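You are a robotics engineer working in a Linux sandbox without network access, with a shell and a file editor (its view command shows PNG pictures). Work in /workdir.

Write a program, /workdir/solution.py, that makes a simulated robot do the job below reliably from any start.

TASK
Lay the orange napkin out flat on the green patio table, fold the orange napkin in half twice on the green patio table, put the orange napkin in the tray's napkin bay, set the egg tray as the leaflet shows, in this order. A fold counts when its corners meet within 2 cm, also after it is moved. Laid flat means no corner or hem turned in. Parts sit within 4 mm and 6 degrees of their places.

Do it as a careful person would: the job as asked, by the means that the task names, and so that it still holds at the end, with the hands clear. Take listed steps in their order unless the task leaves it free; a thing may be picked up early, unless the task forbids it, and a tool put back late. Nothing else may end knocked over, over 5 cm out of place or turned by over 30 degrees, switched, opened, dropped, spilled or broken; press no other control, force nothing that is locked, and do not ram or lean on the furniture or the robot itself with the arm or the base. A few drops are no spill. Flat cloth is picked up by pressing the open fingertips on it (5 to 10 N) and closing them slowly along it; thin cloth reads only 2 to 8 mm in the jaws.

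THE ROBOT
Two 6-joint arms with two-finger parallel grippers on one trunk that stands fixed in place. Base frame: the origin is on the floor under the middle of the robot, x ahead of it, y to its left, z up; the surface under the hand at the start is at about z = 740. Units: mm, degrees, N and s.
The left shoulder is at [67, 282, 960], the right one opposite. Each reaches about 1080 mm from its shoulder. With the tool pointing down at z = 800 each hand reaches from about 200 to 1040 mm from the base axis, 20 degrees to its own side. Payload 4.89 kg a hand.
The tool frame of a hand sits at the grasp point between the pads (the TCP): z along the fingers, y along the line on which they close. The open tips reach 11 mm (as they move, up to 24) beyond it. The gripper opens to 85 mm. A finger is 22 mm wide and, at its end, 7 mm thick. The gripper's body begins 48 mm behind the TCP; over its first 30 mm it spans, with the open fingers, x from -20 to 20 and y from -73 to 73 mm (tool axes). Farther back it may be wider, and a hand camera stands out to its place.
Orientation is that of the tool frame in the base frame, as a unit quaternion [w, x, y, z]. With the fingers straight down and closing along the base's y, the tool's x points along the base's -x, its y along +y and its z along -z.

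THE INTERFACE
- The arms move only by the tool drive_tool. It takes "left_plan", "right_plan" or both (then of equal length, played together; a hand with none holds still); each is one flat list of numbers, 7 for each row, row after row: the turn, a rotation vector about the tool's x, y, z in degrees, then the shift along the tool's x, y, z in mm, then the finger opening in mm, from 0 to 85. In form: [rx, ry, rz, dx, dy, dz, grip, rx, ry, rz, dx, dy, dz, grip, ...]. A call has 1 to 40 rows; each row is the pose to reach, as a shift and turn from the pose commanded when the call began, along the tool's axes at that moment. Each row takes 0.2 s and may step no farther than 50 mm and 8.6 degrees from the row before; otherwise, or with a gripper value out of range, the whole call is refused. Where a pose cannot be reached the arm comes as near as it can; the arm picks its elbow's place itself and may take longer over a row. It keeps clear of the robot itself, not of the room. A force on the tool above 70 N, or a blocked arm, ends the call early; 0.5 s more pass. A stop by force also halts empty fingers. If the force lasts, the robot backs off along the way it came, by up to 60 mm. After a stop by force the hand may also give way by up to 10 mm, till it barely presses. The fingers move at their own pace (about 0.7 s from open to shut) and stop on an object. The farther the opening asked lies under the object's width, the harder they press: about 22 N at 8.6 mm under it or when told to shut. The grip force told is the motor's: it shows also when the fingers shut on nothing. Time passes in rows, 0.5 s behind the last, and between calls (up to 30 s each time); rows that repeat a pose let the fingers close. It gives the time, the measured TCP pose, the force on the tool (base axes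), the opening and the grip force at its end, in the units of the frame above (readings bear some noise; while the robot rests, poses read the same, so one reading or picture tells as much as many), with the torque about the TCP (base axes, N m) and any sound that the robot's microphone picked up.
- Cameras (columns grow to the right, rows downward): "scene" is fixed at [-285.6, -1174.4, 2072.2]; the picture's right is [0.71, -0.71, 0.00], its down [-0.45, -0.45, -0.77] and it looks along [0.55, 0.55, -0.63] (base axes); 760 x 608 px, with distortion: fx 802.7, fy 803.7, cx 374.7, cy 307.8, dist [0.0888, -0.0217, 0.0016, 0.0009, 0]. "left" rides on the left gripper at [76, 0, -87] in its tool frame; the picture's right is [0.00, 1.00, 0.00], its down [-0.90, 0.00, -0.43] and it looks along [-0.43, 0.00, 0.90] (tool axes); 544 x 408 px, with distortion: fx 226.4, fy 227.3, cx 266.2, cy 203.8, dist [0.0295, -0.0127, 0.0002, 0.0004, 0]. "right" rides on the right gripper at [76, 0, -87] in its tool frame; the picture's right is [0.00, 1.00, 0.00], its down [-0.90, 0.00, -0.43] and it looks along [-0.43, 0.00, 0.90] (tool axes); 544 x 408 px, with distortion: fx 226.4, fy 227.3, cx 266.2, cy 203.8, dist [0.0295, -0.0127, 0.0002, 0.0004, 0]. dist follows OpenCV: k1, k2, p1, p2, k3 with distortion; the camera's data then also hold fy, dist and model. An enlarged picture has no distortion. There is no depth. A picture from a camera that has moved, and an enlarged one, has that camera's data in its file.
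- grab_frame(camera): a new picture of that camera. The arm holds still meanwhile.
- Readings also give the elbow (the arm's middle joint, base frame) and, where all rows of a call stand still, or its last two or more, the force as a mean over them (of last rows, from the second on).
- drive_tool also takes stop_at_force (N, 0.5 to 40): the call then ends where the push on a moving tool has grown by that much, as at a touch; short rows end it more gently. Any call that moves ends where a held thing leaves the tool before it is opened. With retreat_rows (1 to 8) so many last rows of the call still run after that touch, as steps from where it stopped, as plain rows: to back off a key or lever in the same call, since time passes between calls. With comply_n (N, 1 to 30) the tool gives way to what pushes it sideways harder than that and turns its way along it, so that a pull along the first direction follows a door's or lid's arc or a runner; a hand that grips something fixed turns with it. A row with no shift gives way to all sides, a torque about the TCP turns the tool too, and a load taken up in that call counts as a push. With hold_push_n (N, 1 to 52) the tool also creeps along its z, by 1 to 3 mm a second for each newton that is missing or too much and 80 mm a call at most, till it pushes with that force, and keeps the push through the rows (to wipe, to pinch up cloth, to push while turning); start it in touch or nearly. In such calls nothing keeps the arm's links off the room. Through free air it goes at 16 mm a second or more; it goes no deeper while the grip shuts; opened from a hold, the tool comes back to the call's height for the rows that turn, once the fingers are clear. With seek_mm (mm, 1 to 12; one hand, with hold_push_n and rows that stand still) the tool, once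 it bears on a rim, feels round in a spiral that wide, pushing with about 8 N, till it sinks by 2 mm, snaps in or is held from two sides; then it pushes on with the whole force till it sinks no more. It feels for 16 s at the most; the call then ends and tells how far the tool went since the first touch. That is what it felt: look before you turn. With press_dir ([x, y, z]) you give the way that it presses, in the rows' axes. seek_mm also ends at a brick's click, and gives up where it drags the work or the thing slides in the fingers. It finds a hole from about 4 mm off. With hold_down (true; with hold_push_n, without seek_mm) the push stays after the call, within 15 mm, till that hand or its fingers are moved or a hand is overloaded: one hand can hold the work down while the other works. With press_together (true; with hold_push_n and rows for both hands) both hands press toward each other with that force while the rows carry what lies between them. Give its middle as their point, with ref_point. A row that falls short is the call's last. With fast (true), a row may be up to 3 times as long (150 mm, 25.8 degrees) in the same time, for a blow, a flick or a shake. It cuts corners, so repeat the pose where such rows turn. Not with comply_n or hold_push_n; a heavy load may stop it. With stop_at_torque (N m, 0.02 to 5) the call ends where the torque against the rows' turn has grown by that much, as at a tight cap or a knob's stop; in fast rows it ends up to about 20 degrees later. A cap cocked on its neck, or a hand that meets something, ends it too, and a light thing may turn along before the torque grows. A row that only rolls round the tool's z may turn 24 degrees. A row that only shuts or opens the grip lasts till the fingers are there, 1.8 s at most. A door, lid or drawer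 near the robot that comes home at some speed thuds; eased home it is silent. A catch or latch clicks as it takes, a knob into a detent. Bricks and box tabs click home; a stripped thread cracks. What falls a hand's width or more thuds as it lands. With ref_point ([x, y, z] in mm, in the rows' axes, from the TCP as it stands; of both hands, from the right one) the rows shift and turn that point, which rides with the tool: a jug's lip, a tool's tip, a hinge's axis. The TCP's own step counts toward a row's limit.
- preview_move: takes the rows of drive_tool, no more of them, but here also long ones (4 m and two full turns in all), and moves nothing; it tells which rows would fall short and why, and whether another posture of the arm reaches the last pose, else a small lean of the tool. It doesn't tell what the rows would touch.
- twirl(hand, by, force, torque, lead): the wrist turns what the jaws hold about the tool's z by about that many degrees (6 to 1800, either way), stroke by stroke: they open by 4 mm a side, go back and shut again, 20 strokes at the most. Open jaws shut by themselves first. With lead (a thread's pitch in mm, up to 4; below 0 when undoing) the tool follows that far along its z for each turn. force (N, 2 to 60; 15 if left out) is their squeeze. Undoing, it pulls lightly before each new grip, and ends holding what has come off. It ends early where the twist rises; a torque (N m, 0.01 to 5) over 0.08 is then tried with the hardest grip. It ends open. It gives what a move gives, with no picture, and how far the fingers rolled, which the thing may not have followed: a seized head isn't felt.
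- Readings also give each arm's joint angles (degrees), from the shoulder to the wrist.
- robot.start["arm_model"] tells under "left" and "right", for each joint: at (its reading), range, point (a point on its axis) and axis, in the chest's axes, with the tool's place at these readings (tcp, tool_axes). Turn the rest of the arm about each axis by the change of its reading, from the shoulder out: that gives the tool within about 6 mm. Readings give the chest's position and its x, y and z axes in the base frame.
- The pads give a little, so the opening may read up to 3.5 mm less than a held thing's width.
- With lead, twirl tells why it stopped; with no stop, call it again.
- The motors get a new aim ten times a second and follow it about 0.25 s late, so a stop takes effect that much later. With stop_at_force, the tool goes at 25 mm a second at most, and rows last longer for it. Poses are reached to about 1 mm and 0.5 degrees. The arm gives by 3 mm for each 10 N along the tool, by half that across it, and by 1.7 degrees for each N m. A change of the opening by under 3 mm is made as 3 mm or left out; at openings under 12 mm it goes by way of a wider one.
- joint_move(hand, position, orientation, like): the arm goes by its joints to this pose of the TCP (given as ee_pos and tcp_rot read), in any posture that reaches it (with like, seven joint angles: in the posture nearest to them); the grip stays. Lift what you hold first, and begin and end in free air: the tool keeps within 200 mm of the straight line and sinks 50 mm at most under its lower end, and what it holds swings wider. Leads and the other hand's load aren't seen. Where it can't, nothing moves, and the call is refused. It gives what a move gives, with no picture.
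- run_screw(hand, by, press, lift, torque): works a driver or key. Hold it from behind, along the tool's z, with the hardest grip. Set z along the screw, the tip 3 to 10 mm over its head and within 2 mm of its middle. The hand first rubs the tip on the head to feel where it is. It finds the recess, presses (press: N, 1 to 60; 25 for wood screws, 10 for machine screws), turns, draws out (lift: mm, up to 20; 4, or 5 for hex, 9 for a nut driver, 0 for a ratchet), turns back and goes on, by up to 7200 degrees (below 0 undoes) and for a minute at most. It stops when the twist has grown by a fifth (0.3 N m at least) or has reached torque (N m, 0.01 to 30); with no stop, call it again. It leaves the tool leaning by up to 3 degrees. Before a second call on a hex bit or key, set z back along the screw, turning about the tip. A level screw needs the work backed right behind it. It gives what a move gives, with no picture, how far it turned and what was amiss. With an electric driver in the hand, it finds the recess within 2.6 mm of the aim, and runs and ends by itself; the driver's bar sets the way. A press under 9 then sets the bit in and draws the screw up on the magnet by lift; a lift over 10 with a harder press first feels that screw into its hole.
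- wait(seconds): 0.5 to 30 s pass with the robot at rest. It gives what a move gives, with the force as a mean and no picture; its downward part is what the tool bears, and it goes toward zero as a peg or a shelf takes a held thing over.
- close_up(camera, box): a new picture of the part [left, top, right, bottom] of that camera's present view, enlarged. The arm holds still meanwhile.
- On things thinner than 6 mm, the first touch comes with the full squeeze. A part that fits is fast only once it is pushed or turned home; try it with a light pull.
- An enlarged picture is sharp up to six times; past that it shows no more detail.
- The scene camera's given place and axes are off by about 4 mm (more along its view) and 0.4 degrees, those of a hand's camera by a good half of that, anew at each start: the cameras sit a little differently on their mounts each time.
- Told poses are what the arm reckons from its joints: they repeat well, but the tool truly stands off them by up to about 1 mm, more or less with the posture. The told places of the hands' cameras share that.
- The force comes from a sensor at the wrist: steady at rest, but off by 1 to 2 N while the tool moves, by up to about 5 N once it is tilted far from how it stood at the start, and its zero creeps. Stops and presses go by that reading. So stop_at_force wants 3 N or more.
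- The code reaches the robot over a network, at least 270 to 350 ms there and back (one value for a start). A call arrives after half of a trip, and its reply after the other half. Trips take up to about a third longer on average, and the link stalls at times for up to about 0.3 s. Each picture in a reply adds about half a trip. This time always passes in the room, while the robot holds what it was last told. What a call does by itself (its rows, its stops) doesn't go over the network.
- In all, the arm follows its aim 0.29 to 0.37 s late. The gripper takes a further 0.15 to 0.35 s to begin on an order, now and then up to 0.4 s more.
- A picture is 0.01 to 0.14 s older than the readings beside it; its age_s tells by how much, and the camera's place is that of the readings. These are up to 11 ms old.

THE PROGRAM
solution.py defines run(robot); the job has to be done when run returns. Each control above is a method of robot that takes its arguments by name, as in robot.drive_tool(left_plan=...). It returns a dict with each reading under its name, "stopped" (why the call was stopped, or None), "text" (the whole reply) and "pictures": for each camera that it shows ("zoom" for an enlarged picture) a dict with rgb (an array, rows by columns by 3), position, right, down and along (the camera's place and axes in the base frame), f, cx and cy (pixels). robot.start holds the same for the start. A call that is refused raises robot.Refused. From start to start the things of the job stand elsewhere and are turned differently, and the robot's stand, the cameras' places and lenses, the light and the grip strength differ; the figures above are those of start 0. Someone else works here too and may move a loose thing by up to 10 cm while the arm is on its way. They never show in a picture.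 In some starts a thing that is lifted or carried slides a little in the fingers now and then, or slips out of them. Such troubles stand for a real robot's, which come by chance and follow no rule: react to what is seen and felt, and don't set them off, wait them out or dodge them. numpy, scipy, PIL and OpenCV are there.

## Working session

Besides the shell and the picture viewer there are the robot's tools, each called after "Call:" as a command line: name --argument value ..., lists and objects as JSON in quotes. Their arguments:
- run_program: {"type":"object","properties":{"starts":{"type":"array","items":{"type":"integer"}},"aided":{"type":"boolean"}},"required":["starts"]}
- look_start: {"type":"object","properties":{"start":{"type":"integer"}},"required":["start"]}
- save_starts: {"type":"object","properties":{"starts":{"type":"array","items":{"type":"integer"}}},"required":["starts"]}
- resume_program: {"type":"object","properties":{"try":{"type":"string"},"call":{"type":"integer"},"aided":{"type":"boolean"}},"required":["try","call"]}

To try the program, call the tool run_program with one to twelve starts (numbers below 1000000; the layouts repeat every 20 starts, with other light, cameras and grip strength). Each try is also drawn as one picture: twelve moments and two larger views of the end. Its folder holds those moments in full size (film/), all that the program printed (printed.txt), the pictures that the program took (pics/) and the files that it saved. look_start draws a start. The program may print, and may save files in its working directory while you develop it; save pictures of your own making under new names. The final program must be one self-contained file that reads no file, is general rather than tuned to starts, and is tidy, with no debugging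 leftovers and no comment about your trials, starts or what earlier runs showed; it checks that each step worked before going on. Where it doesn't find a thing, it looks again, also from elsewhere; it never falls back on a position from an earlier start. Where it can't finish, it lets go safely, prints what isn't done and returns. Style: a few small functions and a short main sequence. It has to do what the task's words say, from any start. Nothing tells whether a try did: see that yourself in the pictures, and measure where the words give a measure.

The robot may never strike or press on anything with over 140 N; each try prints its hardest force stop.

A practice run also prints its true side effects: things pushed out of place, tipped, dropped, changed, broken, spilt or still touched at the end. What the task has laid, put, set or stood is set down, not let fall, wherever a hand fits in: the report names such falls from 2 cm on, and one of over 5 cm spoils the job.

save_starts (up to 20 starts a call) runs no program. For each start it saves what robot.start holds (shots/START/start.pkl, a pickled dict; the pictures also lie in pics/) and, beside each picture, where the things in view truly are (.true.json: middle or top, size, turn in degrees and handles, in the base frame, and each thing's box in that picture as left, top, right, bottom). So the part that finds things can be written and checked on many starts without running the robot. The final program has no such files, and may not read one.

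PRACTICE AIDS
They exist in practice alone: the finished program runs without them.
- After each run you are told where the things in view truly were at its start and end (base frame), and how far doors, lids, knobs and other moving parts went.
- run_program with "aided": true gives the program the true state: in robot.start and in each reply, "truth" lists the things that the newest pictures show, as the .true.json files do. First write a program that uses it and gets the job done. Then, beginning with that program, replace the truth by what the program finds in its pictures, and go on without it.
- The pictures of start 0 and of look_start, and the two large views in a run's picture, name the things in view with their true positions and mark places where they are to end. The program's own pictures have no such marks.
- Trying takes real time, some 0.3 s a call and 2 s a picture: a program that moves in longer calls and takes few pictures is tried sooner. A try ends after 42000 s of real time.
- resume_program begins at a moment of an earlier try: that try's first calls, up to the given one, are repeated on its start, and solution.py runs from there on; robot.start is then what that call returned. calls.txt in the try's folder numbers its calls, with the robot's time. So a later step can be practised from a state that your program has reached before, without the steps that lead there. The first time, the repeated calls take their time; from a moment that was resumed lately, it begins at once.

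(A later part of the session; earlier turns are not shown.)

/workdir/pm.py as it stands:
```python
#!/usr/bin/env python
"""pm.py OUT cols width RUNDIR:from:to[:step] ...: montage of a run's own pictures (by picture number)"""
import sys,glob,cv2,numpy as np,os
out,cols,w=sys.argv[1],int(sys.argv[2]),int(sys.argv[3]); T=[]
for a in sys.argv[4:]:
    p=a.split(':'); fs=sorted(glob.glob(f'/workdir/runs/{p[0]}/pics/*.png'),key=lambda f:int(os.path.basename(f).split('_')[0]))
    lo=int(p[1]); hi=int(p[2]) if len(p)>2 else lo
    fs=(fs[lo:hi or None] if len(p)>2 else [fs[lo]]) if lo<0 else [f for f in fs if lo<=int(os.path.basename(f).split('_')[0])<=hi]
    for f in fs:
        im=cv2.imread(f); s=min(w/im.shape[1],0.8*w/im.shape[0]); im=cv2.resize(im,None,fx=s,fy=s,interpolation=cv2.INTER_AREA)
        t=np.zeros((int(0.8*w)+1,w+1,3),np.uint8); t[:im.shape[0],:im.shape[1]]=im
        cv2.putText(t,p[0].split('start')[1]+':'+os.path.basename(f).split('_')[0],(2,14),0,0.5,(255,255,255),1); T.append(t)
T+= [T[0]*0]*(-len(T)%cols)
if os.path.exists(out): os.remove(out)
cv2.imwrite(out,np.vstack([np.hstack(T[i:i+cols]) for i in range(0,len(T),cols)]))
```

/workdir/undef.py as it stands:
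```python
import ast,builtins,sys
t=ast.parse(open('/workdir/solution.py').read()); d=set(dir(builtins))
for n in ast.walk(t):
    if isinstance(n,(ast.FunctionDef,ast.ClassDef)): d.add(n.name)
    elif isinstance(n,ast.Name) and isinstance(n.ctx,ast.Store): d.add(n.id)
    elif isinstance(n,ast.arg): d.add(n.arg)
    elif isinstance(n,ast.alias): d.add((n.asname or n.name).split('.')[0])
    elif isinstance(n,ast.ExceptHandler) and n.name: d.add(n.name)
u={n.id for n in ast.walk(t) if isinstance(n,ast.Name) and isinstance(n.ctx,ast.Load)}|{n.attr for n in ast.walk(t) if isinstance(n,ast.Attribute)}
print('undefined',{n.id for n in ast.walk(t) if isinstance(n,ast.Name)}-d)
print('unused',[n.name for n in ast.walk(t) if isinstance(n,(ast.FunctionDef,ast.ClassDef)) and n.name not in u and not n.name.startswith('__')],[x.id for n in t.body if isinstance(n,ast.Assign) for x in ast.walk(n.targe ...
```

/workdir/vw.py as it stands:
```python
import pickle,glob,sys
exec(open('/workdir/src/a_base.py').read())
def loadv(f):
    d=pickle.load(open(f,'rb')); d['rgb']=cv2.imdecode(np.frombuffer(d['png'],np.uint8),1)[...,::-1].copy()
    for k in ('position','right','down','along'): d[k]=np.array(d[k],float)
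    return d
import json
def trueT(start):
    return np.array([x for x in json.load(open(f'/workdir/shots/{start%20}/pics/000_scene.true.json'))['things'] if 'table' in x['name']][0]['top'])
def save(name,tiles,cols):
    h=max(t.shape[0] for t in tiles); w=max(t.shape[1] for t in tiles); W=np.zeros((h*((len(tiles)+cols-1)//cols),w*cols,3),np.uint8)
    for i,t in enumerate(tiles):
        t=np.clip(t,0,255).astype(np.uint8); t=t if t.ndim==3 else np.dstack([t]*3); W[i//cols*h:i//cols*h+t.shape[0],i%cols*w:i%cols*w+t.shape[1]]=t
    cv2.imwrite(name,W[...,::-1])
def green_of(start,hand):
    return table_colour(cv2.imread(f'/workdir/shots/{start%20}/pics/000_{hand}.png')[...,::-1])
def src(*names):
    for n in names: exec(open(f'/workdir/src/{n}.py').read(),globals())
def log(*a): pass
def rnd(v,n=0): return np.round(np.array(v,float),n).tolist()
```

Call:
run_program --starts '[144,145,146,147,148,149,150,151,152,153,154,155]'

```text
start 144: the program ran to its end; ended at 1304 s after 489 calls; force stops 0; side effects: none; picture: runs/053_start144/film.png
truly, at the start (base frame, mm): orange napkin middle [736.0, 103.0, 760.0], its own corners [[697.0, 131.0, 741.0], [689.0, 22.0, 741.0], [846.0, 84.0, 741.0], [802.0, 200.0, 763.0]], 23% lying open; green patio table top [830.0, 70.0, 740.0], turned -90.0 degrees; tray's napkin bay top [749.0, 408.0, 746.0], turned -90.0 degrees; egg cup middle [791.0, -369.0, 762.0], turned 26.0 degrees; boiled egg middle [528.0, 5.0, 768.0], turned 37.0 degrees; egg cup middle [581.0, -87.0, 762.0], turned 81.0 degrees; boiled egg middle [616.0, -278.0, 768.0], turned -91.0 degrees; salt pot middle [692.0, -426.0, 767.0], turned 124.0 degrees; pepper pot middle [661.0, -80.0, 767.0], turned -15.0 degrees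; honey pot middle [803.0, -82.0, 762.0], turned 123.0 degrees; honey pot lid middle [531.0, -250.0, 756.0], turned 178.0 degrees; egg tray middle [688.0, 408.0, 753.0], turned -90.0 degrees
truly, at the end (base frame, mm): orange napkin middle [746.0, 402.0, 749.0], its own corners [[666.0, 333.0, 749.0], [677.0, 325.0, 752.0], [681.0, 324.0, 749.0], [674.0, 327.0, 752.0]], 27% lying open; green patio table top [830.0, 70.0, 740.0], turned -90.0 degrees; tray's napkin bay top [749.0, 408.0, 746.0], turned -90.0 degrees; egg cup middle [616.0, 339.0, 768.0], turned 72.0 degrees; boiled egg middle [616.0, 339.0, 808.0], turned 112.0 degrees; egg cup middle [616.0, 477.0, 768.0], turned 79.0 degrees; boiled egg middle [616.0, 477.0, 808.0], turned -91.0 degrees; salt pot middle [553.0, 449.0, 773.0], turned 125.0 degrees; pepper pot middle [555.0, 368.0, 773.0], turned -15.0 degrees; honey pot middle [611.0, 408.0, 768.0], turned -88.0 degrees; honey pot lid middle [612.0, 409.0, 799.0], turned -92.0 degrees; egg tray middle [688.0, 408.0, 753.0], turned -90.0 degrees; cane plate middle [548.0, -710.0, 757.0], turned -90.0 degrees; grooved shelf board middle [685.0, -710.0, 776.0], turned -90.0 degrees; divider board middle [635.0, -757.0, 776.0], turned -90.0 degrees

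start 145: the program ran to its end; ended at 924 s after 357 calls; force stops 0; side effects: none; picture: runs/053_start145/film.png
truly, at the start (base frame, mm): orange napkin middle [646.0, 4.0, 759.0], its own corners [[610.0, 32.0, 741.0], [562.0, -34.0, 741.0], [743.0, -58.0, 741.0], [708.0, 102.0, 741.0]], 26% lying open; green patio table top [780.0, 20.0, 740.0], turned -90.0 degrees; tray's napkin bay top [699.0, 358.0, 746.0], turned -90.0 degrees; egg cup middle [493.0, -505.0, 762.0], turned -146.0 degrees; boiled egg middle [604.0, -144.0, 768.0], turned -85.0 degrees; egg cup middle [577.0, -498.0, 762.0], turned 35.0 degrees; boiled egg middle [710.0, -453.0, 768.0], turned -175.0 degrees; salt pot middle [497.0, -66.0, 767.0], turned -170.0 degrees; pepper pot middle [824.0, -149.0, 767.0], turned -141.0 degrees; honey pot middle [628.0, -399.0, 762.0], turned 0.0 degrees; honey pot lid middle [620.0, -276.0, 756.0], turned -163.0 degrees; egg tray middle [638.0, 358.0, 753.0], turned -90.0 degrees; leaflet middle [978.0, -328.0, 873.0], turned -93.0 degrees
truly, at the end (base frame, mm): orange napkin middle [701.0, 357.0, 749.0], its own corners [[623.0, 287.0, 747.0], [624.0, 287.0, 755.0], [625.0, 284.0, 755.0], [625.0, 285.0, 752.0]], 26% lying open; green patio table top [780.0, 20.0, 740.0], turned -90.0 degrees; tray's napkin bay top [699.0, 358.0, 746.0], turned -90.0 degrees; egg cup middle [566.0, 290.0, 768.0], turned -160.0 degrees; boiled egg middle [565.0, 427.0, 808.0], turned -100.0 degrees; egg cup middle [565.0, 427.0, 768.0], turned 36.0 degrees; boiled egg middle [566.0, 290.0, 808.0], turned -174.0 degrees; salt pot middle [503.0, 398.0, 773.0], turned -155.0 degrees; pepper pot middle [505.0, 318.0, 773.0], turned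 -126.0 degrees; honey pot middle [560.0, 358.0, 768.0], turned 90.0 degrees; honey pot lid middle [561.0, 357.0, 799.0], turned -74.0 degrees; egg tray middle [638.0, 358.0, 753.0], turned -90.0 degrees; divider board middle [585.0, -713.0, 776.0], turned -90.0 degrees; cane plate middle [498.0, -760.0, 757.0], turned -90.0 degrees; grooved shelf board middle [635.0, -760.0, 776.0], turned -90.0 degrees

start 146: the program ran to its end; ended at 978 s after 369 calls; force stops 0; side effects: none; picture: runs/053_start146/film.png
truly, at the start (base frame, mm): orange napkin middle [834.0, -13.0, 760.0], its own corners [[801.0, 9.0, 741.0], [784.0, -100.0, 741.0], [921.0, -27.0, 741.0], [938.0, 55.0, 741.0]], 25% lying open; green patio table top [880.0, -80.0, 740.0], turned -90.0 degrees; tray's napkin bay top [799.0, 258.0, 746.0], turned -90.0 degrees; egg cup middle [704.0, -330.0, 762.0], turned -99.0 degrees; boiled egg middle [809.0, -227.0, 768.0], turned -131.0 degrees; egg cup middle [605.0, -270.0, 762.0], turned 107.0 degrees; boiled egg middle [853.0, -513.0, 768.0], turned -166.0 degrees; salt pot middle [579.0, -550.0, 767.0], turned 155.0 degrees; pepper pot middle [923.0, -189.0, 767.0], turned 147.0 degrees; honey pot middle [768.0, -527.0, 762.0], turned 144.0 degrees; honey pot lid middle [701.0, -237.0, 756.0], turned 3.0 degrees; egg tray middle [738.0, 258.0, 753.0], turned -90.0 degrees
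truly, at the end (base frame, mm): orange napkin middle [792.0, 258.0, 750.0], its own corners [[714.0, 186.0, 748.0], [721.0, 190.0, 747.0], [722.0, 183.0, 750.0], [716.0, 176.0, 750.0]], 25% lying open; green patio table top [880.0, -80.0, 740.0], turned -90.0 degrees; tray's napkin bay top [799.0, 258.0, 746.0], turned -90.0 degrees; egg cup middle [666.0, 190.0, 768.0], turned -99.0 degrees; boiled egg middle [666.0, 190.0, 808.0], turned -136.0 degrees; egg cup middle [665.0, 328.0, 768.0], turned 105.0 degrees; salt pot middle [604.0, 299.0, 773.0], turned 155.0 degrees; pepper pot middle [604.0, 219.0, 773.0], turned 147.0 degrees; honey pot middle [660.0, 258.0, 768.0], turned -125.0 degrees; honey pot lid middle [660.0, 258.0, 799.0], turned 108.0 degrees

start 147: the program ran to its end; ended at 1150 s after 430 calls; force stops 0; side effects: none; picture: runs/053_start147/film.png
truly, at the start (base frame, mm): orange napkin middle [709.0, 138.0, 760.0], its own corners [[697.0, 175.0, 741.0], [626.0, 145.0, 741.0], [784.0, 44.0, 741.0], [802.0, 190.0, 750.0]], 23% lying open; green patio table top [780.0, 120.0, 740.0], turned -90.0 degrees; tray's napkin bay top [699.0, 458.0, 746.0], turned -90.0 degrees; egg cup middle [588.0, -198.0, 762.0], turned -80.0 degrees; boiled egg middle [645.0, -96.0, 760.0], turned -86.0 degrees; egg cup middle [624.0, -50.0, 762.0], turned -111.0 degrees; boiled egg middle [532.0, -69.0, 768.0], turned -165.0 degrees; salt pot middle [575.0, -269.0, 767.0], turned 108.0 degrees; pepper pot middle [503.0, -285.0, 767.0], turned -119.0 degrees; honey pot middle [632.0, -333.0, 762.0], turned -160.0 degrees; honey pot lid middle [767.0, -310.0, 756.0], turned 52.0 degrees; egg tray middle [638.0, 458.0, 753.0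], turned -90.0 degrees; leaflet middle [957.0, -229.0, 873.0], turned -98.0 degrees
truly, at the end (base frame, mm): orange napkin middle [701.0, 459.0, 749.0], its own corners [[622.0, 390.0, 750.0], [628.0, 385.0, 753.0], [632.0, 382.0, 751.0], [627.0, 384.0, 752.0]], 27% lying open; green patio table top [780.0, 120.0, 740.0], turned -90.0 degrees; tray's napkin bay top [699.0, 458.0, 746.0], turned -90.0 degrees; egg cup middle [565.0, 390.0, 768.0], turned -126.0 degrees; boiled egg middle [565.0, 390.0, 808.0], turned 74.0 degrees; egg cup middle [566.0, 527.0, 768.0], turned -96.0 degrees; boiled egg middle [566.0, 527.0, 808.0], turned -105.0 degrees; salt pot middle [504.0, 498.0, 773.0], turned 106.0 degrees; pepper pot middle [503.0, 417.0, 773.0], turned -119.0 degrees; honey pot middle [560.0, 457.0, 768.0], turned -66.0 degrees; honey pot lid middle [559.0, 456.0, 799.0], turned -158.0 degrees; divider board middle [585.0, -613.0, 776.0], turned -90.0 degrees; egg tray middle [638.0, 458.0, 753.0], turned -90.0 degrees; cane plate middle [498.0, -660.0, 757.0], turned -90.0 degrees; grooved shelf board middle [635.0, -660.0, 776.0], turned -90.0 degrees; divider board middle [585.0, -707.0, 776.0], turned -90.0 degrees

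start 148: the program ran to its end; ended at 1330 s after 489 calls; force stops 0; side effects: none; picture: runs/053_start148/film.png
truly, at the start (base frame, mm): orange napkin middle [702.0, 106.0, 760.0], its own corners [[666.0, 139.0, 741.0], [618.0, 57.0, 742.0], [776.0, 68.0, 741.0], [788.0, 201.0, 741.0]], 27% lying open; green patio table top [780.0, 120.0, 740.0], turned -90.0 degrees; tray's napkin bay top [699.0, 458.0, 746.0], turned -90.0 degrees; egg cup middle [637.0, -420.0, 762.0], turned -152.0 degrees; boiled egg middle [573.0, -244.0, 768.0], turned -92.0 degrees; egg cup middle [583.0, -129.0, 762.0], turned 8.0 degrees; boiled egg middle [611.0, -42.0, 768.0], turned 0.0 degrees; salt pot middle [499.0, -23.0, 767.0], turned -25.0 degrees; pepper pot middle [479.0, -130.0, 767.0], turned -6.0 degrees; honey pot middle [511.0, -296.0, 762.0], turned -95.0 degrees; honey pot lid middle [831.0, -302.0, 756.0], turned -8.0 degrees; egg tray middle [638.0, 458.0, 753.0], turned -90.0 degrees; leaflet middle [994.0, -152.0, 873.0], turned -92.0 degrees; divider board middle [585.0, -613.0, 776.0], turned -90.0 degrees
truly, at the end (base frame, mm): orange napkin middle [704.0, 458.0, 750.0], its own corners [[626.0, 383.0, 747.0], [633.0, 380.0, 750.0], [640.0, 383.0, 749.0], [635.0, 383.0, 749.0]], 26% lying open; green patio table top [780.0, 120.0, 740.0], turned -90.0 degrees; tray's napkin bay top [699.0, 458.0, 746.0], turned -90.0 degrees; egg cup middle [565.0, 390.0, 768.0], turned -105.0 degrees; boiled egg middle [566.0, 527.0, 808.0], turned -91.0 degrees; egg cup middle [566.0, 527.0, 768.0], turned 11.0 degrees; boiled egg middle [565.0, 390.0, 808.0], turned -114.0 degrees; salt pot middle [504.0, 498.0, 773.0], turned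 -18.0 degrees; pepper pot middle [503.0, 418.0, 773.0], turned -10.0 degrees; honey pot middle [560.0, 457.0, 768.0], turned -12.0 degrees; honey pot lid middle [559.0, 458.0, 799.0], turned 76.0 degrees; divider board middle [585.0, -613.0, 776.0], turned -90.0 degrees; egg tray middle [638.0, 458.0, 753.0], turned -90.0 degrees; cane plate middle [498.0, -660.0, 757.0], turned -90.0 degrees; grooved shelf board middle [635.0, -660.0, 776.0], turned -90.0 degrees; divider board middle [585.0, -707.0, 776.0], turned -90.0 degrees

start 149: the program ran to its end; ended at 1025 s after 397 calls; force stops 0; side effects: none; picture: runs/053_start149/film.png
truly, at the start (base frame, mm): orange napkin middle [802.0, 105.0, 759.0], its own corners [[771.0, 142.0, 741.0], [744.0, 42.0, 741.0], [854.0, 83.0, 745.0], [826.0, 197.0, 741.0]], 23% lying open; green patio table top [830.0, 70.0, 740.0], turned -90.0 degrees; tray's napkin bay top [749.0, 408.0, 746.0], turned -90.0 degrees; egg cup middle [595.0, -169.0, 762.0], turned -101.0 degrees; boiled egg middle [743.0, -139.0, 768.0], turned 28.0 degrees; egg cup middle [819.0, -340.0, 762.0], turned 116.0 degrees; boiled egg middle [562.0, -243.0, 768.0], turned 174.0 degrees; salt pot middle [582.0, -77.0, 767.0], turned -130.0 degrees; pepper pot middle [867.0, -211.0, 767.0], turned -84.0 degrees; honey pot middle [763.0, -424.0, 762.0], turned -169.0 degrees; honey pot lid middle [692.0, -275.0, 756.0], turned -159.0 degrees; egg tray middle [688.0, 408.0, 753.0], turned -90.0 degrees
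truly, at the end (base frame, mm): orange napkin middle [740.0, 397.0, 749.0], its own corners [[666.0, 325.0, 748.0], [666.0, 326.0, 750.0], [670.0, 319.0, 749.0], [671.0, 319.0, 748.0]], 25% lying open; green patio table top [830.0, 70.0, 740.0], turned -90.0 degrees; tray's napkin bay top [749.0, 408.0, 746.0], turned -90.0 degrees; egg cup middle [615.0, 478.0, 768.0], turned -116.0 degrees; boiled egg middle [617.0, 338.0, 808.0], turned -52.0 degrees; egg cup middle [617.0, 338.0, 768.0], turned -168.0 degrees; salt pot middle [555.0, 449.0, 773.0], turned -114.0 degrees; pepper pot middle [554.0, 367.0, 773.0], turned -77.0 degrees; honey pot middle [610.0, 406.0, 768.0], turned -79.0 degrees; honey pot lid middle [610.0, 405.0, 799.0], turned -100.0 degrees; divider board middle [635.0, -663.0, 776.0], turned -90.0 degrees; egg tray middle [688.0, 408.0, 753.0], turned -90.0 degrees; cane plate middle [548.0, -710.0, 757.0], turned -90.0 degrees; grooved shelf board middle [685.0, -710.0, 776.0], turned -90.0 degrees; divider board middle [635.0, -757.0, 776.0], turned -90.0 degrees

start 150: the program ran to its end; ended at 1000 s after 377 calls; force stops 0; side effects: none; picture: runs/053_start150/film.png
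truly, at the start (base frame, mm): orange napkin middle [737.0, 188.0, 760.0], its own corners [[707.0, 221.0, 741.0], [647.0, 138.0, 746.0], [801.0, 136.0, 741.0], [855.0, 250.0, 741.0]], 27% lying open; green patio table top [830.0, 120.0, 740.0], turned -90.0 degrees; tray's napkin bay top [749.0, 458.0, 746.0], turned -90.0 degrees; egg cup middle [663.0, -272.0, 762.0], turned 178.0 degrees; boiled egg middle [717.0, -127.0, 768.0], turned -30.0 degrees; egg cup middle [828.0, -41.0, 762.0], turned -64.0 degrees; boiled egg middle [569.0, -36.0, 768.0], turned -64.0 degrees; salt pot middle [700.0, -61.0, 767.0], turned 33.0 degrees; pepper pot middle [586.0, -136.0, 767.0], turned 97.0 degrees; honey pot middle [918.0, -87.0, 762.0], turned -10.0 degrees; honey pot lid middle [602.0, -399.0, 756.0], turned -1.0 degrees; egg tray middle [688.0, 458.0, 753.0], turned -90.0 degrees
truly, at the end (base frame, mm): orange napkin middle [741.0, 453.0, 749.0], its own corners [[667.0, 377.0, 752.0], [673.0, 375.0, 753.0], [669.0, 380.0, 751.0], [664.0, 379.0, 750.0]], 26% lying open; green patio table top [830.0, 120.0, 740.0], turned -90.0 degrees; tray's napkin bay top [749.0, 458.0, 746.0], turned -90.0 degrees; egg cup middle [616.0, 528.0, 768.0], turned 178.0 degrees; boiled egg middle [616.0, 528.0, 808.0], turned -75.0 degrees; egg cup middle [616.0, 388.0, 768.0], turned -108.0 degrees; boiled egg middle [616.0, 388.0, 808.0], turned -65.0 degrees; salt pot middle [554.0, 498.0, 773.0], turned 38.0 degrees; pepper pot middle [555.0, 419.0, 773.0], turned 107.0 degrees; honey pot middle [609.0, 459.0, 768.0], turned 81.0 degrees; honey pot lid middle [609.0, 459.0, 799.0], turned 89.0 degrees; divider board middle [635.0, -613.0, 776.0], turned -90.0 degrees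; cane plate middle [548.0, -660.0, 757.0], turned -90.0 degrees; egg tray middle [688.0, 458.0, 753.0], turned -90.0 degrees; divider board middle [635.0, -707.0, 776.0], turned -90.0 degrees; grooved shelf board middle [685.0, -660.0, 776.0], turned -90.0 degrees

start 151: the program ran to its end; ended at 937 s after 347 calls; force stops 0; side effects: none; picture: runs/053_start151/film.png
truly, at the start (base frame, mm): orange napkin middle [614.0, 145.0, 758.0], its own corners [[578.0, 171.0, 741.0], [535.0, 85.0, 741.0], [713.0, 121.0, 741.0], [654.0, 255.0, 743.0]], 22% lying open; green patio table top [680.0, 70.0, 740.0], turned -90.0 degrees; tray's napkin bay top [599.0, 408.0, 746.0], turned -90.0 degrees; egg cup middle [400.0, -439.0, 762.0], turned -160.0 degrees; boiled egg middle [626.0, -81.0, 768.0], turned -18.0 degrees; egg cup middle [552.0, -403.0, 762.0], turned 151.0 degrees; boiled egg middle [596.0, -262.0, 768.0], turned -19.0 degrees; salt pot middle [396.0, -318.0, 767.0], turned 178.0 degrees; pepper pot middle [645.0, -345.0, 767.0], turned -5.0 degrees; honey pot middle [434.0, -221.0, 762.0], turned 94.0 degrees; honey pot lid middle [723.0, -441.0, 756.0], turned -70.0 degrees; egg tray middle [538.0, 408.0, 753.0], turned -90.0 degrees; leaflet middle [874.0, -112.0, 873.0], turned -85.0 degrees; divider board middle [485.0, -663.0, 776.0], turned -90.0 degrees; roof board middle [635.0, -710.0, 790.0], turned -90.0 degrees; roof board middle [685.0, -710.0, 790.0], turned -90.0 degrees
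truly, at the end (base frame, mm): orange napkin middle [593.0, 405.0, 749.0], its own corners [[517.0, 337.0, 748.0], [523.0, 336.0, 748.0], [516.0, 331.0, 748.0], [509.0, 338.0, 747.0]], 27% lying open; green patio table top [680.0, 70.0, 740.0], turned -90.0 degrees; tray's napkin bay top [599.0, 408.0, 746.0], turned -90.0 degrees; egg cup middle [466.0, 339.0, 768.0], turned -165.0 degrees; boiled egg middle [466.0, 339.0, 808.0], turned 28.0 degrees; egg cup middle [467.0, 477.0, 768.0], turned 151.0 degrees; boiled egg middle [467.0, 477.0, 808.0], turned -19.0 degrees; salt pot middle [404.0, 448.0, 773.0], turned 178.0 degrees; pepper pot middle [403.0, 368.0, 773.0], turned 72.0 degrees; honey pot middle [460.0, 408.0, 768.0], turned -172.0 degrees; honey pot lid middle [460.0, 408.0, 799.0], turned 16.0 degrees; egg tray middle [538.0, 408.0, 753.0], turned -90.0 degrees; divider board middle [485.0, -663.0, 776.0], turned -90.0 degrees; grooved shelf board middle [535.0, -710.0, 776.0], turned -90.0 degrees; cane plate middle [398.0, -710.0, 757.0], turned -90.0 degrees; plain shelf board middle [585.0, -710.0, 776.0], turned -90.0 degrees

start 152: the program ran to its end; ended at 910 s after 344 calls; force stops 0; side effects: none; picture: runs/053_start152/film.png
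truly, at the start (base frame, mm): orange napkin middle [708.0, 123.0, 759.0], its own corners [[668.0, 151.0, 741.0], [614.0, 88.0, 747.0], [788.0, 81.0, 743.0], [813.0, 217.0, 741.0]], 28% lying open; green patio table top [830.0, 70.0, 740.0], turned -90.0 degrees; tray's napkin bay top [749.0, 408.0, 746.0], turned -90.0 degrees; egg cup middle [883.0, -248.0, 762.0], turned -86.0 degrees; boiled egg middle [693.0, -463.0, 768.0], turned -44.0 degrees; egg cup middle [876.0, -95.0, 762.0], turned 163.0 degrees; boiled egg middle [759.0, -76.0, 768.0], turned -84.0 degrees; salt pot middle [610.0, -71.0, 767.0], turned 27.0 degrees; pepper pot middle [656.0, -297.0, 767.0], turned -106.0 degrees; honey pot middle [582.0, -277.0, 762.0], turned -54.0 degrees; honey pot lid middle [834.0, -365.0, 756.0], turned -165.0 degrees; egg tray middle [688.0, 408.0, 753.0], turned -90.0 degrees; divider board middle [635.0, -663.0, 776.0], turned -90.0 degrees
truly, at the end (base frame, mm): orange napkin middle [743.0, 407.0, 749.0], its own corners [[665.0, 338.0, 751.0], [666.0, 340.0, 757.0], [669.0, 334.0, 754.0], [667.0, 336.0, 754.0]], 26% lying open; green patio table top [830.0, 70.0, 740.0], turned -90.0 degrees; tray's napkin bay top [749.0, 408.0, 746.0], turned -90.0 degrees; egg cup middle [616.0, 477.0, 768.0], turned -86.0 degrees; boiled egg middle [616.0, 339.0, 808.0], turned -15.0 degrees; egg cup middle [616.0, 339.0, 768.0], turned -152.0 degrees; boiled egg middle [616.0, 477.0, 808.0], turned -68.0 degrees; salt pot middle [554.0, 448.0, 773.0], turned 73.0 degrees; pepper pot middle [554.0, 368.0, 773.0], turned -105.0 degrees; honey pot middle [610.0, 408.0, 768.0], turned 66.0 degrees; honey pot lid middle [611.0, 408.0, 799.0], turned -45.0 degrees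; divider board middle [635.0, -663.0, 776.0], turned -90.0 degrees; egg tray middle [688.0, 408.0, 753.0], turned -90.0 degrees; cane plate middle [548.0, -710.0, 757.0], turned -90.0 degrees; grooved shelf board middle [685.0, -710.0, 776.0], turned -90.0 degrees; divider board middle [635.0, -757.0, 776.0], turned -90.0 degrees

start 153: the program ran to its end; ended at 1037 s after 383 calls; force stops 0; side effects: none; picture: runs/053_start153/film.png
truly, at the start (base frame, mm): orange napkin middle [619.0, -37.0, 760.0], its own corners [[587.0, 0.0, 741.0], [530.0, -61.0, 741.0], [699.0, -73.0, 751.0], [718.0, 34.0, 751.0]], 23% lying open; green patio table top [730.0, -80.0, 740.0], turned -90.0 degrees; tray's napkin bay top [649.0, 258.0, 746.0], turned -90.0 degrees; egg cup middle [728.0, -580.0, 762.0], turned -74.0 degrees; boiled egg middle [793.0, -312.0, 768.0], turned -133.0 degrees; egg cup middle [782.0, -493.0, 762.0], turned 68.0 degrees; boiled egg middle [644.0, -397.0, 768.0], turned 132.0 degrees; salt pot middle [688.0, -221.0, 767.0], turned 74.0 degrees; pepper pot middle [509.0, -591.0, 767.0], turned 98.0 degrees; honey pot middle [551.0, -443.0, 762.0], turned -13.0 degrees; honey pot lid middle [643.0, -483.0, 756.0], turned 18.0 degrees; egg tray middle [588.0, 258.0, 753.0], turned -90.0 degrees; divider board middle [535.0, -813.0, 776.0], turned -90.0 degrees; leaflet middle [945.0, -349.0, 873.0], turned -90.0 degrees
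truly, at the end (base frame, mm): orange napkin middle [645.0, 251.0, 749.0], its own corners [[573.0, 176.0, 747.0], [563.0, 183.0, 755.0], [570.0, 175.0, 755.0], [574.0, 174.0, 747.0]], 27% lying open; green patio table top [730.0, -80.0, 740.0], turned -90.0 degrees; tray's napkin bay top [649.0, 258.0, 746.0], turned -90.0 degrees; egg cup middle [516.0, 188.0, 768.0], turned -75.0 degrees; boiled egg middle [516.0, 326.0, 808.0], turned -133.0 degrees; egg cup middle [516.0, 326.0, 768.0], turned 52.0 degrees; boiled egg middle [517.0, 188.0, 808.0], turned 117.0 degrees; salt pot middle [454.0, 298.0, 773.0], turned -29.0 degrees; pepper pot middle [453.0, 218.0, 773.0], turned 99.0 degrees; honey pot middle [511.0, 258.0, 768.0], turned 76.0 degrees; honey pot lid middle [511.0, 257.0, 799.0], turned 92.0 degrees; egg tray middle [588.0, 258.0, 753.0], turned -90.0 degrees; divider board middle [535.0, -813.0, 776.0], turned -90.0 degrees

start 154: the program ran to its end; ended at 1582 s after 584 calls; force stops 0; side effects: none; picture: runs/053_start154/film.png
truly, at the start (base frame, mm): orange napkin middle [737.0, 74.0, 760.0], its own corners [[698.0, 83.0, 741.0], [657.0, 7.0, 747.0], [838.0, 45.0, 741.0], [806.0, 183.0, 741.0]], 28% lying open; green patio table top [830.0, 20.0, 740.0], turned -90.0 degrees; tray's napkin bay top [749.0, 358.0, 746.0], turned -90.0 degrees; egg cup middle [723.0, -135.0, 762.0], turned -6.0 degrees; boiled egg middle [852.0, -178.0, 768.0], turned 89.0 degrees; egg cup middle [554.0, -434.0, 762.0], turned -126.0 degrees; boiled egg middle [741.0, -309.0, 768.0], turned 41.0 degrees; salt pot middle [588.0, -156.0, 767.0], turned 65.0 degrees; pepper pot middle [720.0, -238.0, 767.0], turned -15.0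 degrees; honey pot middle [548.0, -303.0, 762.0], turned 158.0 degrees; honey pot lid middle [625.0, -225.0, 756.0], turned 52.0 degrees; egg tray middle [688.0, 358.0, 753.0], turned -90.0 degrees
truly, at the end (base frame, mm): orange napkin middle [746.0, 357.0, 749.0], its own corners [[668.0, 283.0, 757.0], [676.0, 276.0, 750.0], [678.0, 282.0, 751.0], [675.0, 286.0, 751.0]], 26% lying open; green patio table top [830.0, 20.0, 740.0], turned -90.0 degrees; tray's napkin bay top [749.0, 358.0, 746.0], turned -90.0 degrees; egg cup middle [616.0, 288.0, 768.0], turned -6.0 degrees; boiled egg middle [616.0, 288.0, 808.0], turned 43.0 degrees; egg cup middle [616.0, 426.0, 768.0], turned -125.0 degrees; boiled egg middle [616.0, 426.0, 808.0], turned 41.0 degrees; salt pot middle [554.0, 398.0, 773.0], turned 93.0 degrees; pepper pot middle [553.0, 318.0, 773.0], turned 0.0 degrees; honey pot middle [610.0, 358.0, 768.0], turned -112.0 degrees; honey pot lid middle [611.0, 357.0, 799.0], turned -174.0 degrees; egg tray middle [688.0, 358.0, 753.0], turned -90.0 degrees; divider board middle [635.0, -713.0, 776.0], turned -90.0 degrees; cane plate middle [548.0, -760.0, 757.0], turned -90.0 degrees

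start 155: the program ran to its end; ended at 1144 s after 429 calls; force stops 0; side effects: none; picture: runs/053_start155/film.png
truly, at the start (base frame, mm): orange napkin middle [666.0, -14.0, 760.0], its own corners [[644.0, 20.0, 741.0], [566.0, -40.0, 744.0], [734.0, -106.0, 741.0], [784.0, 14.0, 742.0]], 25% lying open; green patio table top [780.0, -30.0, 740.0], turned -90.0 degrees; tray's napkin bay top [699.0, 308.0, 746.0], turned -90.0 degrees; egg cup middle [696.0, -450.0, 762.0], turned 39.0 degrees; boiled egg middle [486.0, -310.0, 768.0], turned 83.0 degrees; egg cup middle [501.0, -234.0, 762.0], turned -178.0 degrees; boiled egg middle [818.0, -223.0, 768.0], turned -53.0 degrees; salt pot middle [560.0, -578.0, 767.0], turned 150.0 degrees; pepper pot middle [469.0, -105.0, 767.0], turned 42.0 degrees; honey pot middle [558.0, -463.0, 762.0], turned 177.0 degrees; honey pot lid middle [830.0, -358.0, 756.0], turned 78.0 degrees; egg tray middle [638.0, 308.0, 753.0], turned -90.0 degrees
truly, at the end (base frame, mm): orange napkin middle [699.0, 308.0, 750.0], its own corners [[627.0, 231.0, 747.0], [638.0, 230.0, 747.0], [621.0, 240.0, 753.0], [620.0, 233.0, 747.0]], 26% lying open; green patio table top [780.0, -30.0, 740.0], turned -90.0 degrees; tray's napkin bay top [699.0, 308.0, 746.0], turned -90.0 degrees; egg cup middle [565.0, 240.0, 768.0], turned 24.0 degrees; boiled egg middle [565.0, 378.0, 808.0], turned 83.0 degrees; egg cup middle [565.0, 378.0, 768.0], turned -178.0 degrees; boiled egg middle [565.0, 239.0, 808.0], turned -52.0 degrees; salt pot middle [505.0, 349.0, 773.0], turned -149.0 degrees; pepper pot middle [504.0, 268.0, 773.0], turned -2.0 degrees; honey pot middle [559.0, 308.0, 768.0], turned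 -92.0 degrees; honey pot lid middle [559.0, 308.0, 799.0], turned 168.0 degrees; egg tray middle [638.0, 308.0, 753.0], turned -90.0 degrees; divider board middle [585.0, -763.0, 776.0], turned -90.0 degrees
```

```bash
cd /workdir; cat runs/053_*/printed.txt; ./un.py runs/053_* | cut -c1-200; ls runs/053_start146/film
```

```text
144 ...... 185:F99 196:F99 207:F99 216:F99 227:F99 238:F99 247:F99 262:F99 277:F0 286:F-1 292:F-3 e 312:H-5 e 331:Q-3 e 350:B-3  | close views 43 
145 .. 120:F99 129:F-3 e 150:H-3 e 171:Q-6 e 190:B-6  | close views 45 
146  208:B-6  | close views 46 
147 .. 139:F99 149:F99 160:F99 172:F3 181:F0 192:F2 208:F5 216:F-1 223:F-3 e 243:H-4 e 263:Q-5 e 282:B-6  | close views 45 
148 .. 131:F5 141:F2 148:F-1 e 169:H-4 e 189:Q2 ..e 272:F3 280:F2 287:F-1 e 306:H-5 e 326:Q-6 e 344:B-6  | close views 44 
149 ... 163:F-3 172:F-5 e 193:H-6 e 213:Q-6 e 232:B-6  | close views 45 
150 . 137:F9 146:F-2 e 167:H-6 e 188:Q-6 e 208:B-6  | close views 48 
151 . 84:F9 94:F11 101:F10 118:F10 128:F10 135:F-4 e 156:H-2 e 177:Q-6 e 196:B-6  | close views 39 
152 .. 121:F3 130:F-2 e 151:H-4 e 172:Q-6 e 191:B-6  | close views 41 
153 .. 126:F3 136:F6 143:F2 159:F4 168:F3 175:F-5 e 196:H-5 e 216:Q-6 e 235:B-6  | close views 41 
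154 .. 143:F99 152:F99 164:F99 175:F3 184:F1 195:F3 206:F3 215:F3 226:F3 237:F4 246:F4 261:F2 e 281:H8 . 342:F99 . 376:F0 385:F-4 e 404:H-3 e 423:Q-4 e 441:B-6  | close views 45 
155 ..e 168:F3 177:F7 184:F7 199:F8 208:F4 215:F-1 e 235:H-1 ee 263:Q-4 e 282:B-5  | close views 42 
00_0s.png
01_39s.png
02_75s.png
03_98s.png
04_152s.png
05_218s.png
06_311s.png
07_441s.png
08_608s.png
09_716s.png
10_840s.png
11_978s.png
```

View /workdir/runs/053_start146/film.png

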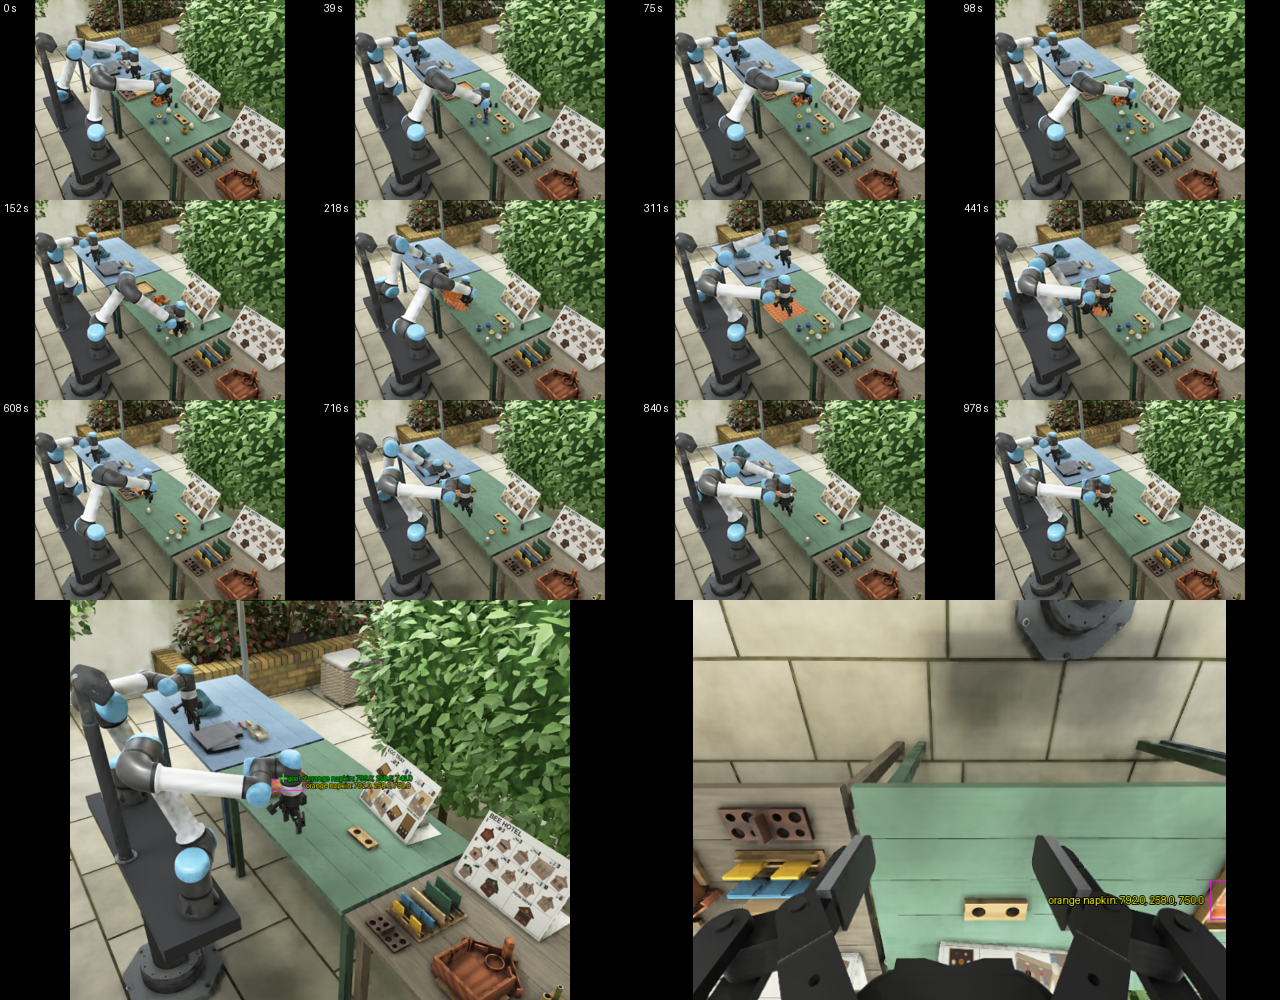

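```bash
cd /workdir && cmp solution.py sol_053.py && python undef.py; ls runs | tail -15; mkdir -p v; rm -f v/a.png v/b.png v/c.png; ./pm.py v/a.png 7 230 runs/053_start146:-28:0; ./pm.py v/b.png 7 230 runs/053_start149:-28:0; ./pm.py v/c.png 7 230 runs/053_start155:-28:0; ls v | head -30
```

```text
undefined set()
unused [] []
050_start143
051_start142
052_start126
053_start144
053_start145
053_start146
053_start147
053_start148
053_start149
053_start150
053_start151
053_start152
053_start153
053_start154
053_start155
c_cloth_old.py
d_fold_old.py
hand0.jpg
hand1.jpg
scene0.png
scene1.png
scene2.png
scene3.png
scene4.pngTraceback (most recent call last):
  File "/workdir/./pm.py", line 13, in <module>
    T+= [T[0]*0]*(-len(T)%cols)
         ~^^^
IndexError: list index out of range
Traceback (most recent call last):
  File "/workdir/./pm.py", line 13, in <module>
    T+= [T[0]*0]*(-len(T)%cols)
         ~^^^
IndexError: list index out of range
Traceback (most recent call last):
  File "/workdir/./pm.py", line 13, in <module>
    T+= [T[0]*0]*(-len(T)%cols)
         ~^^^
IndexError: list index out of range
```

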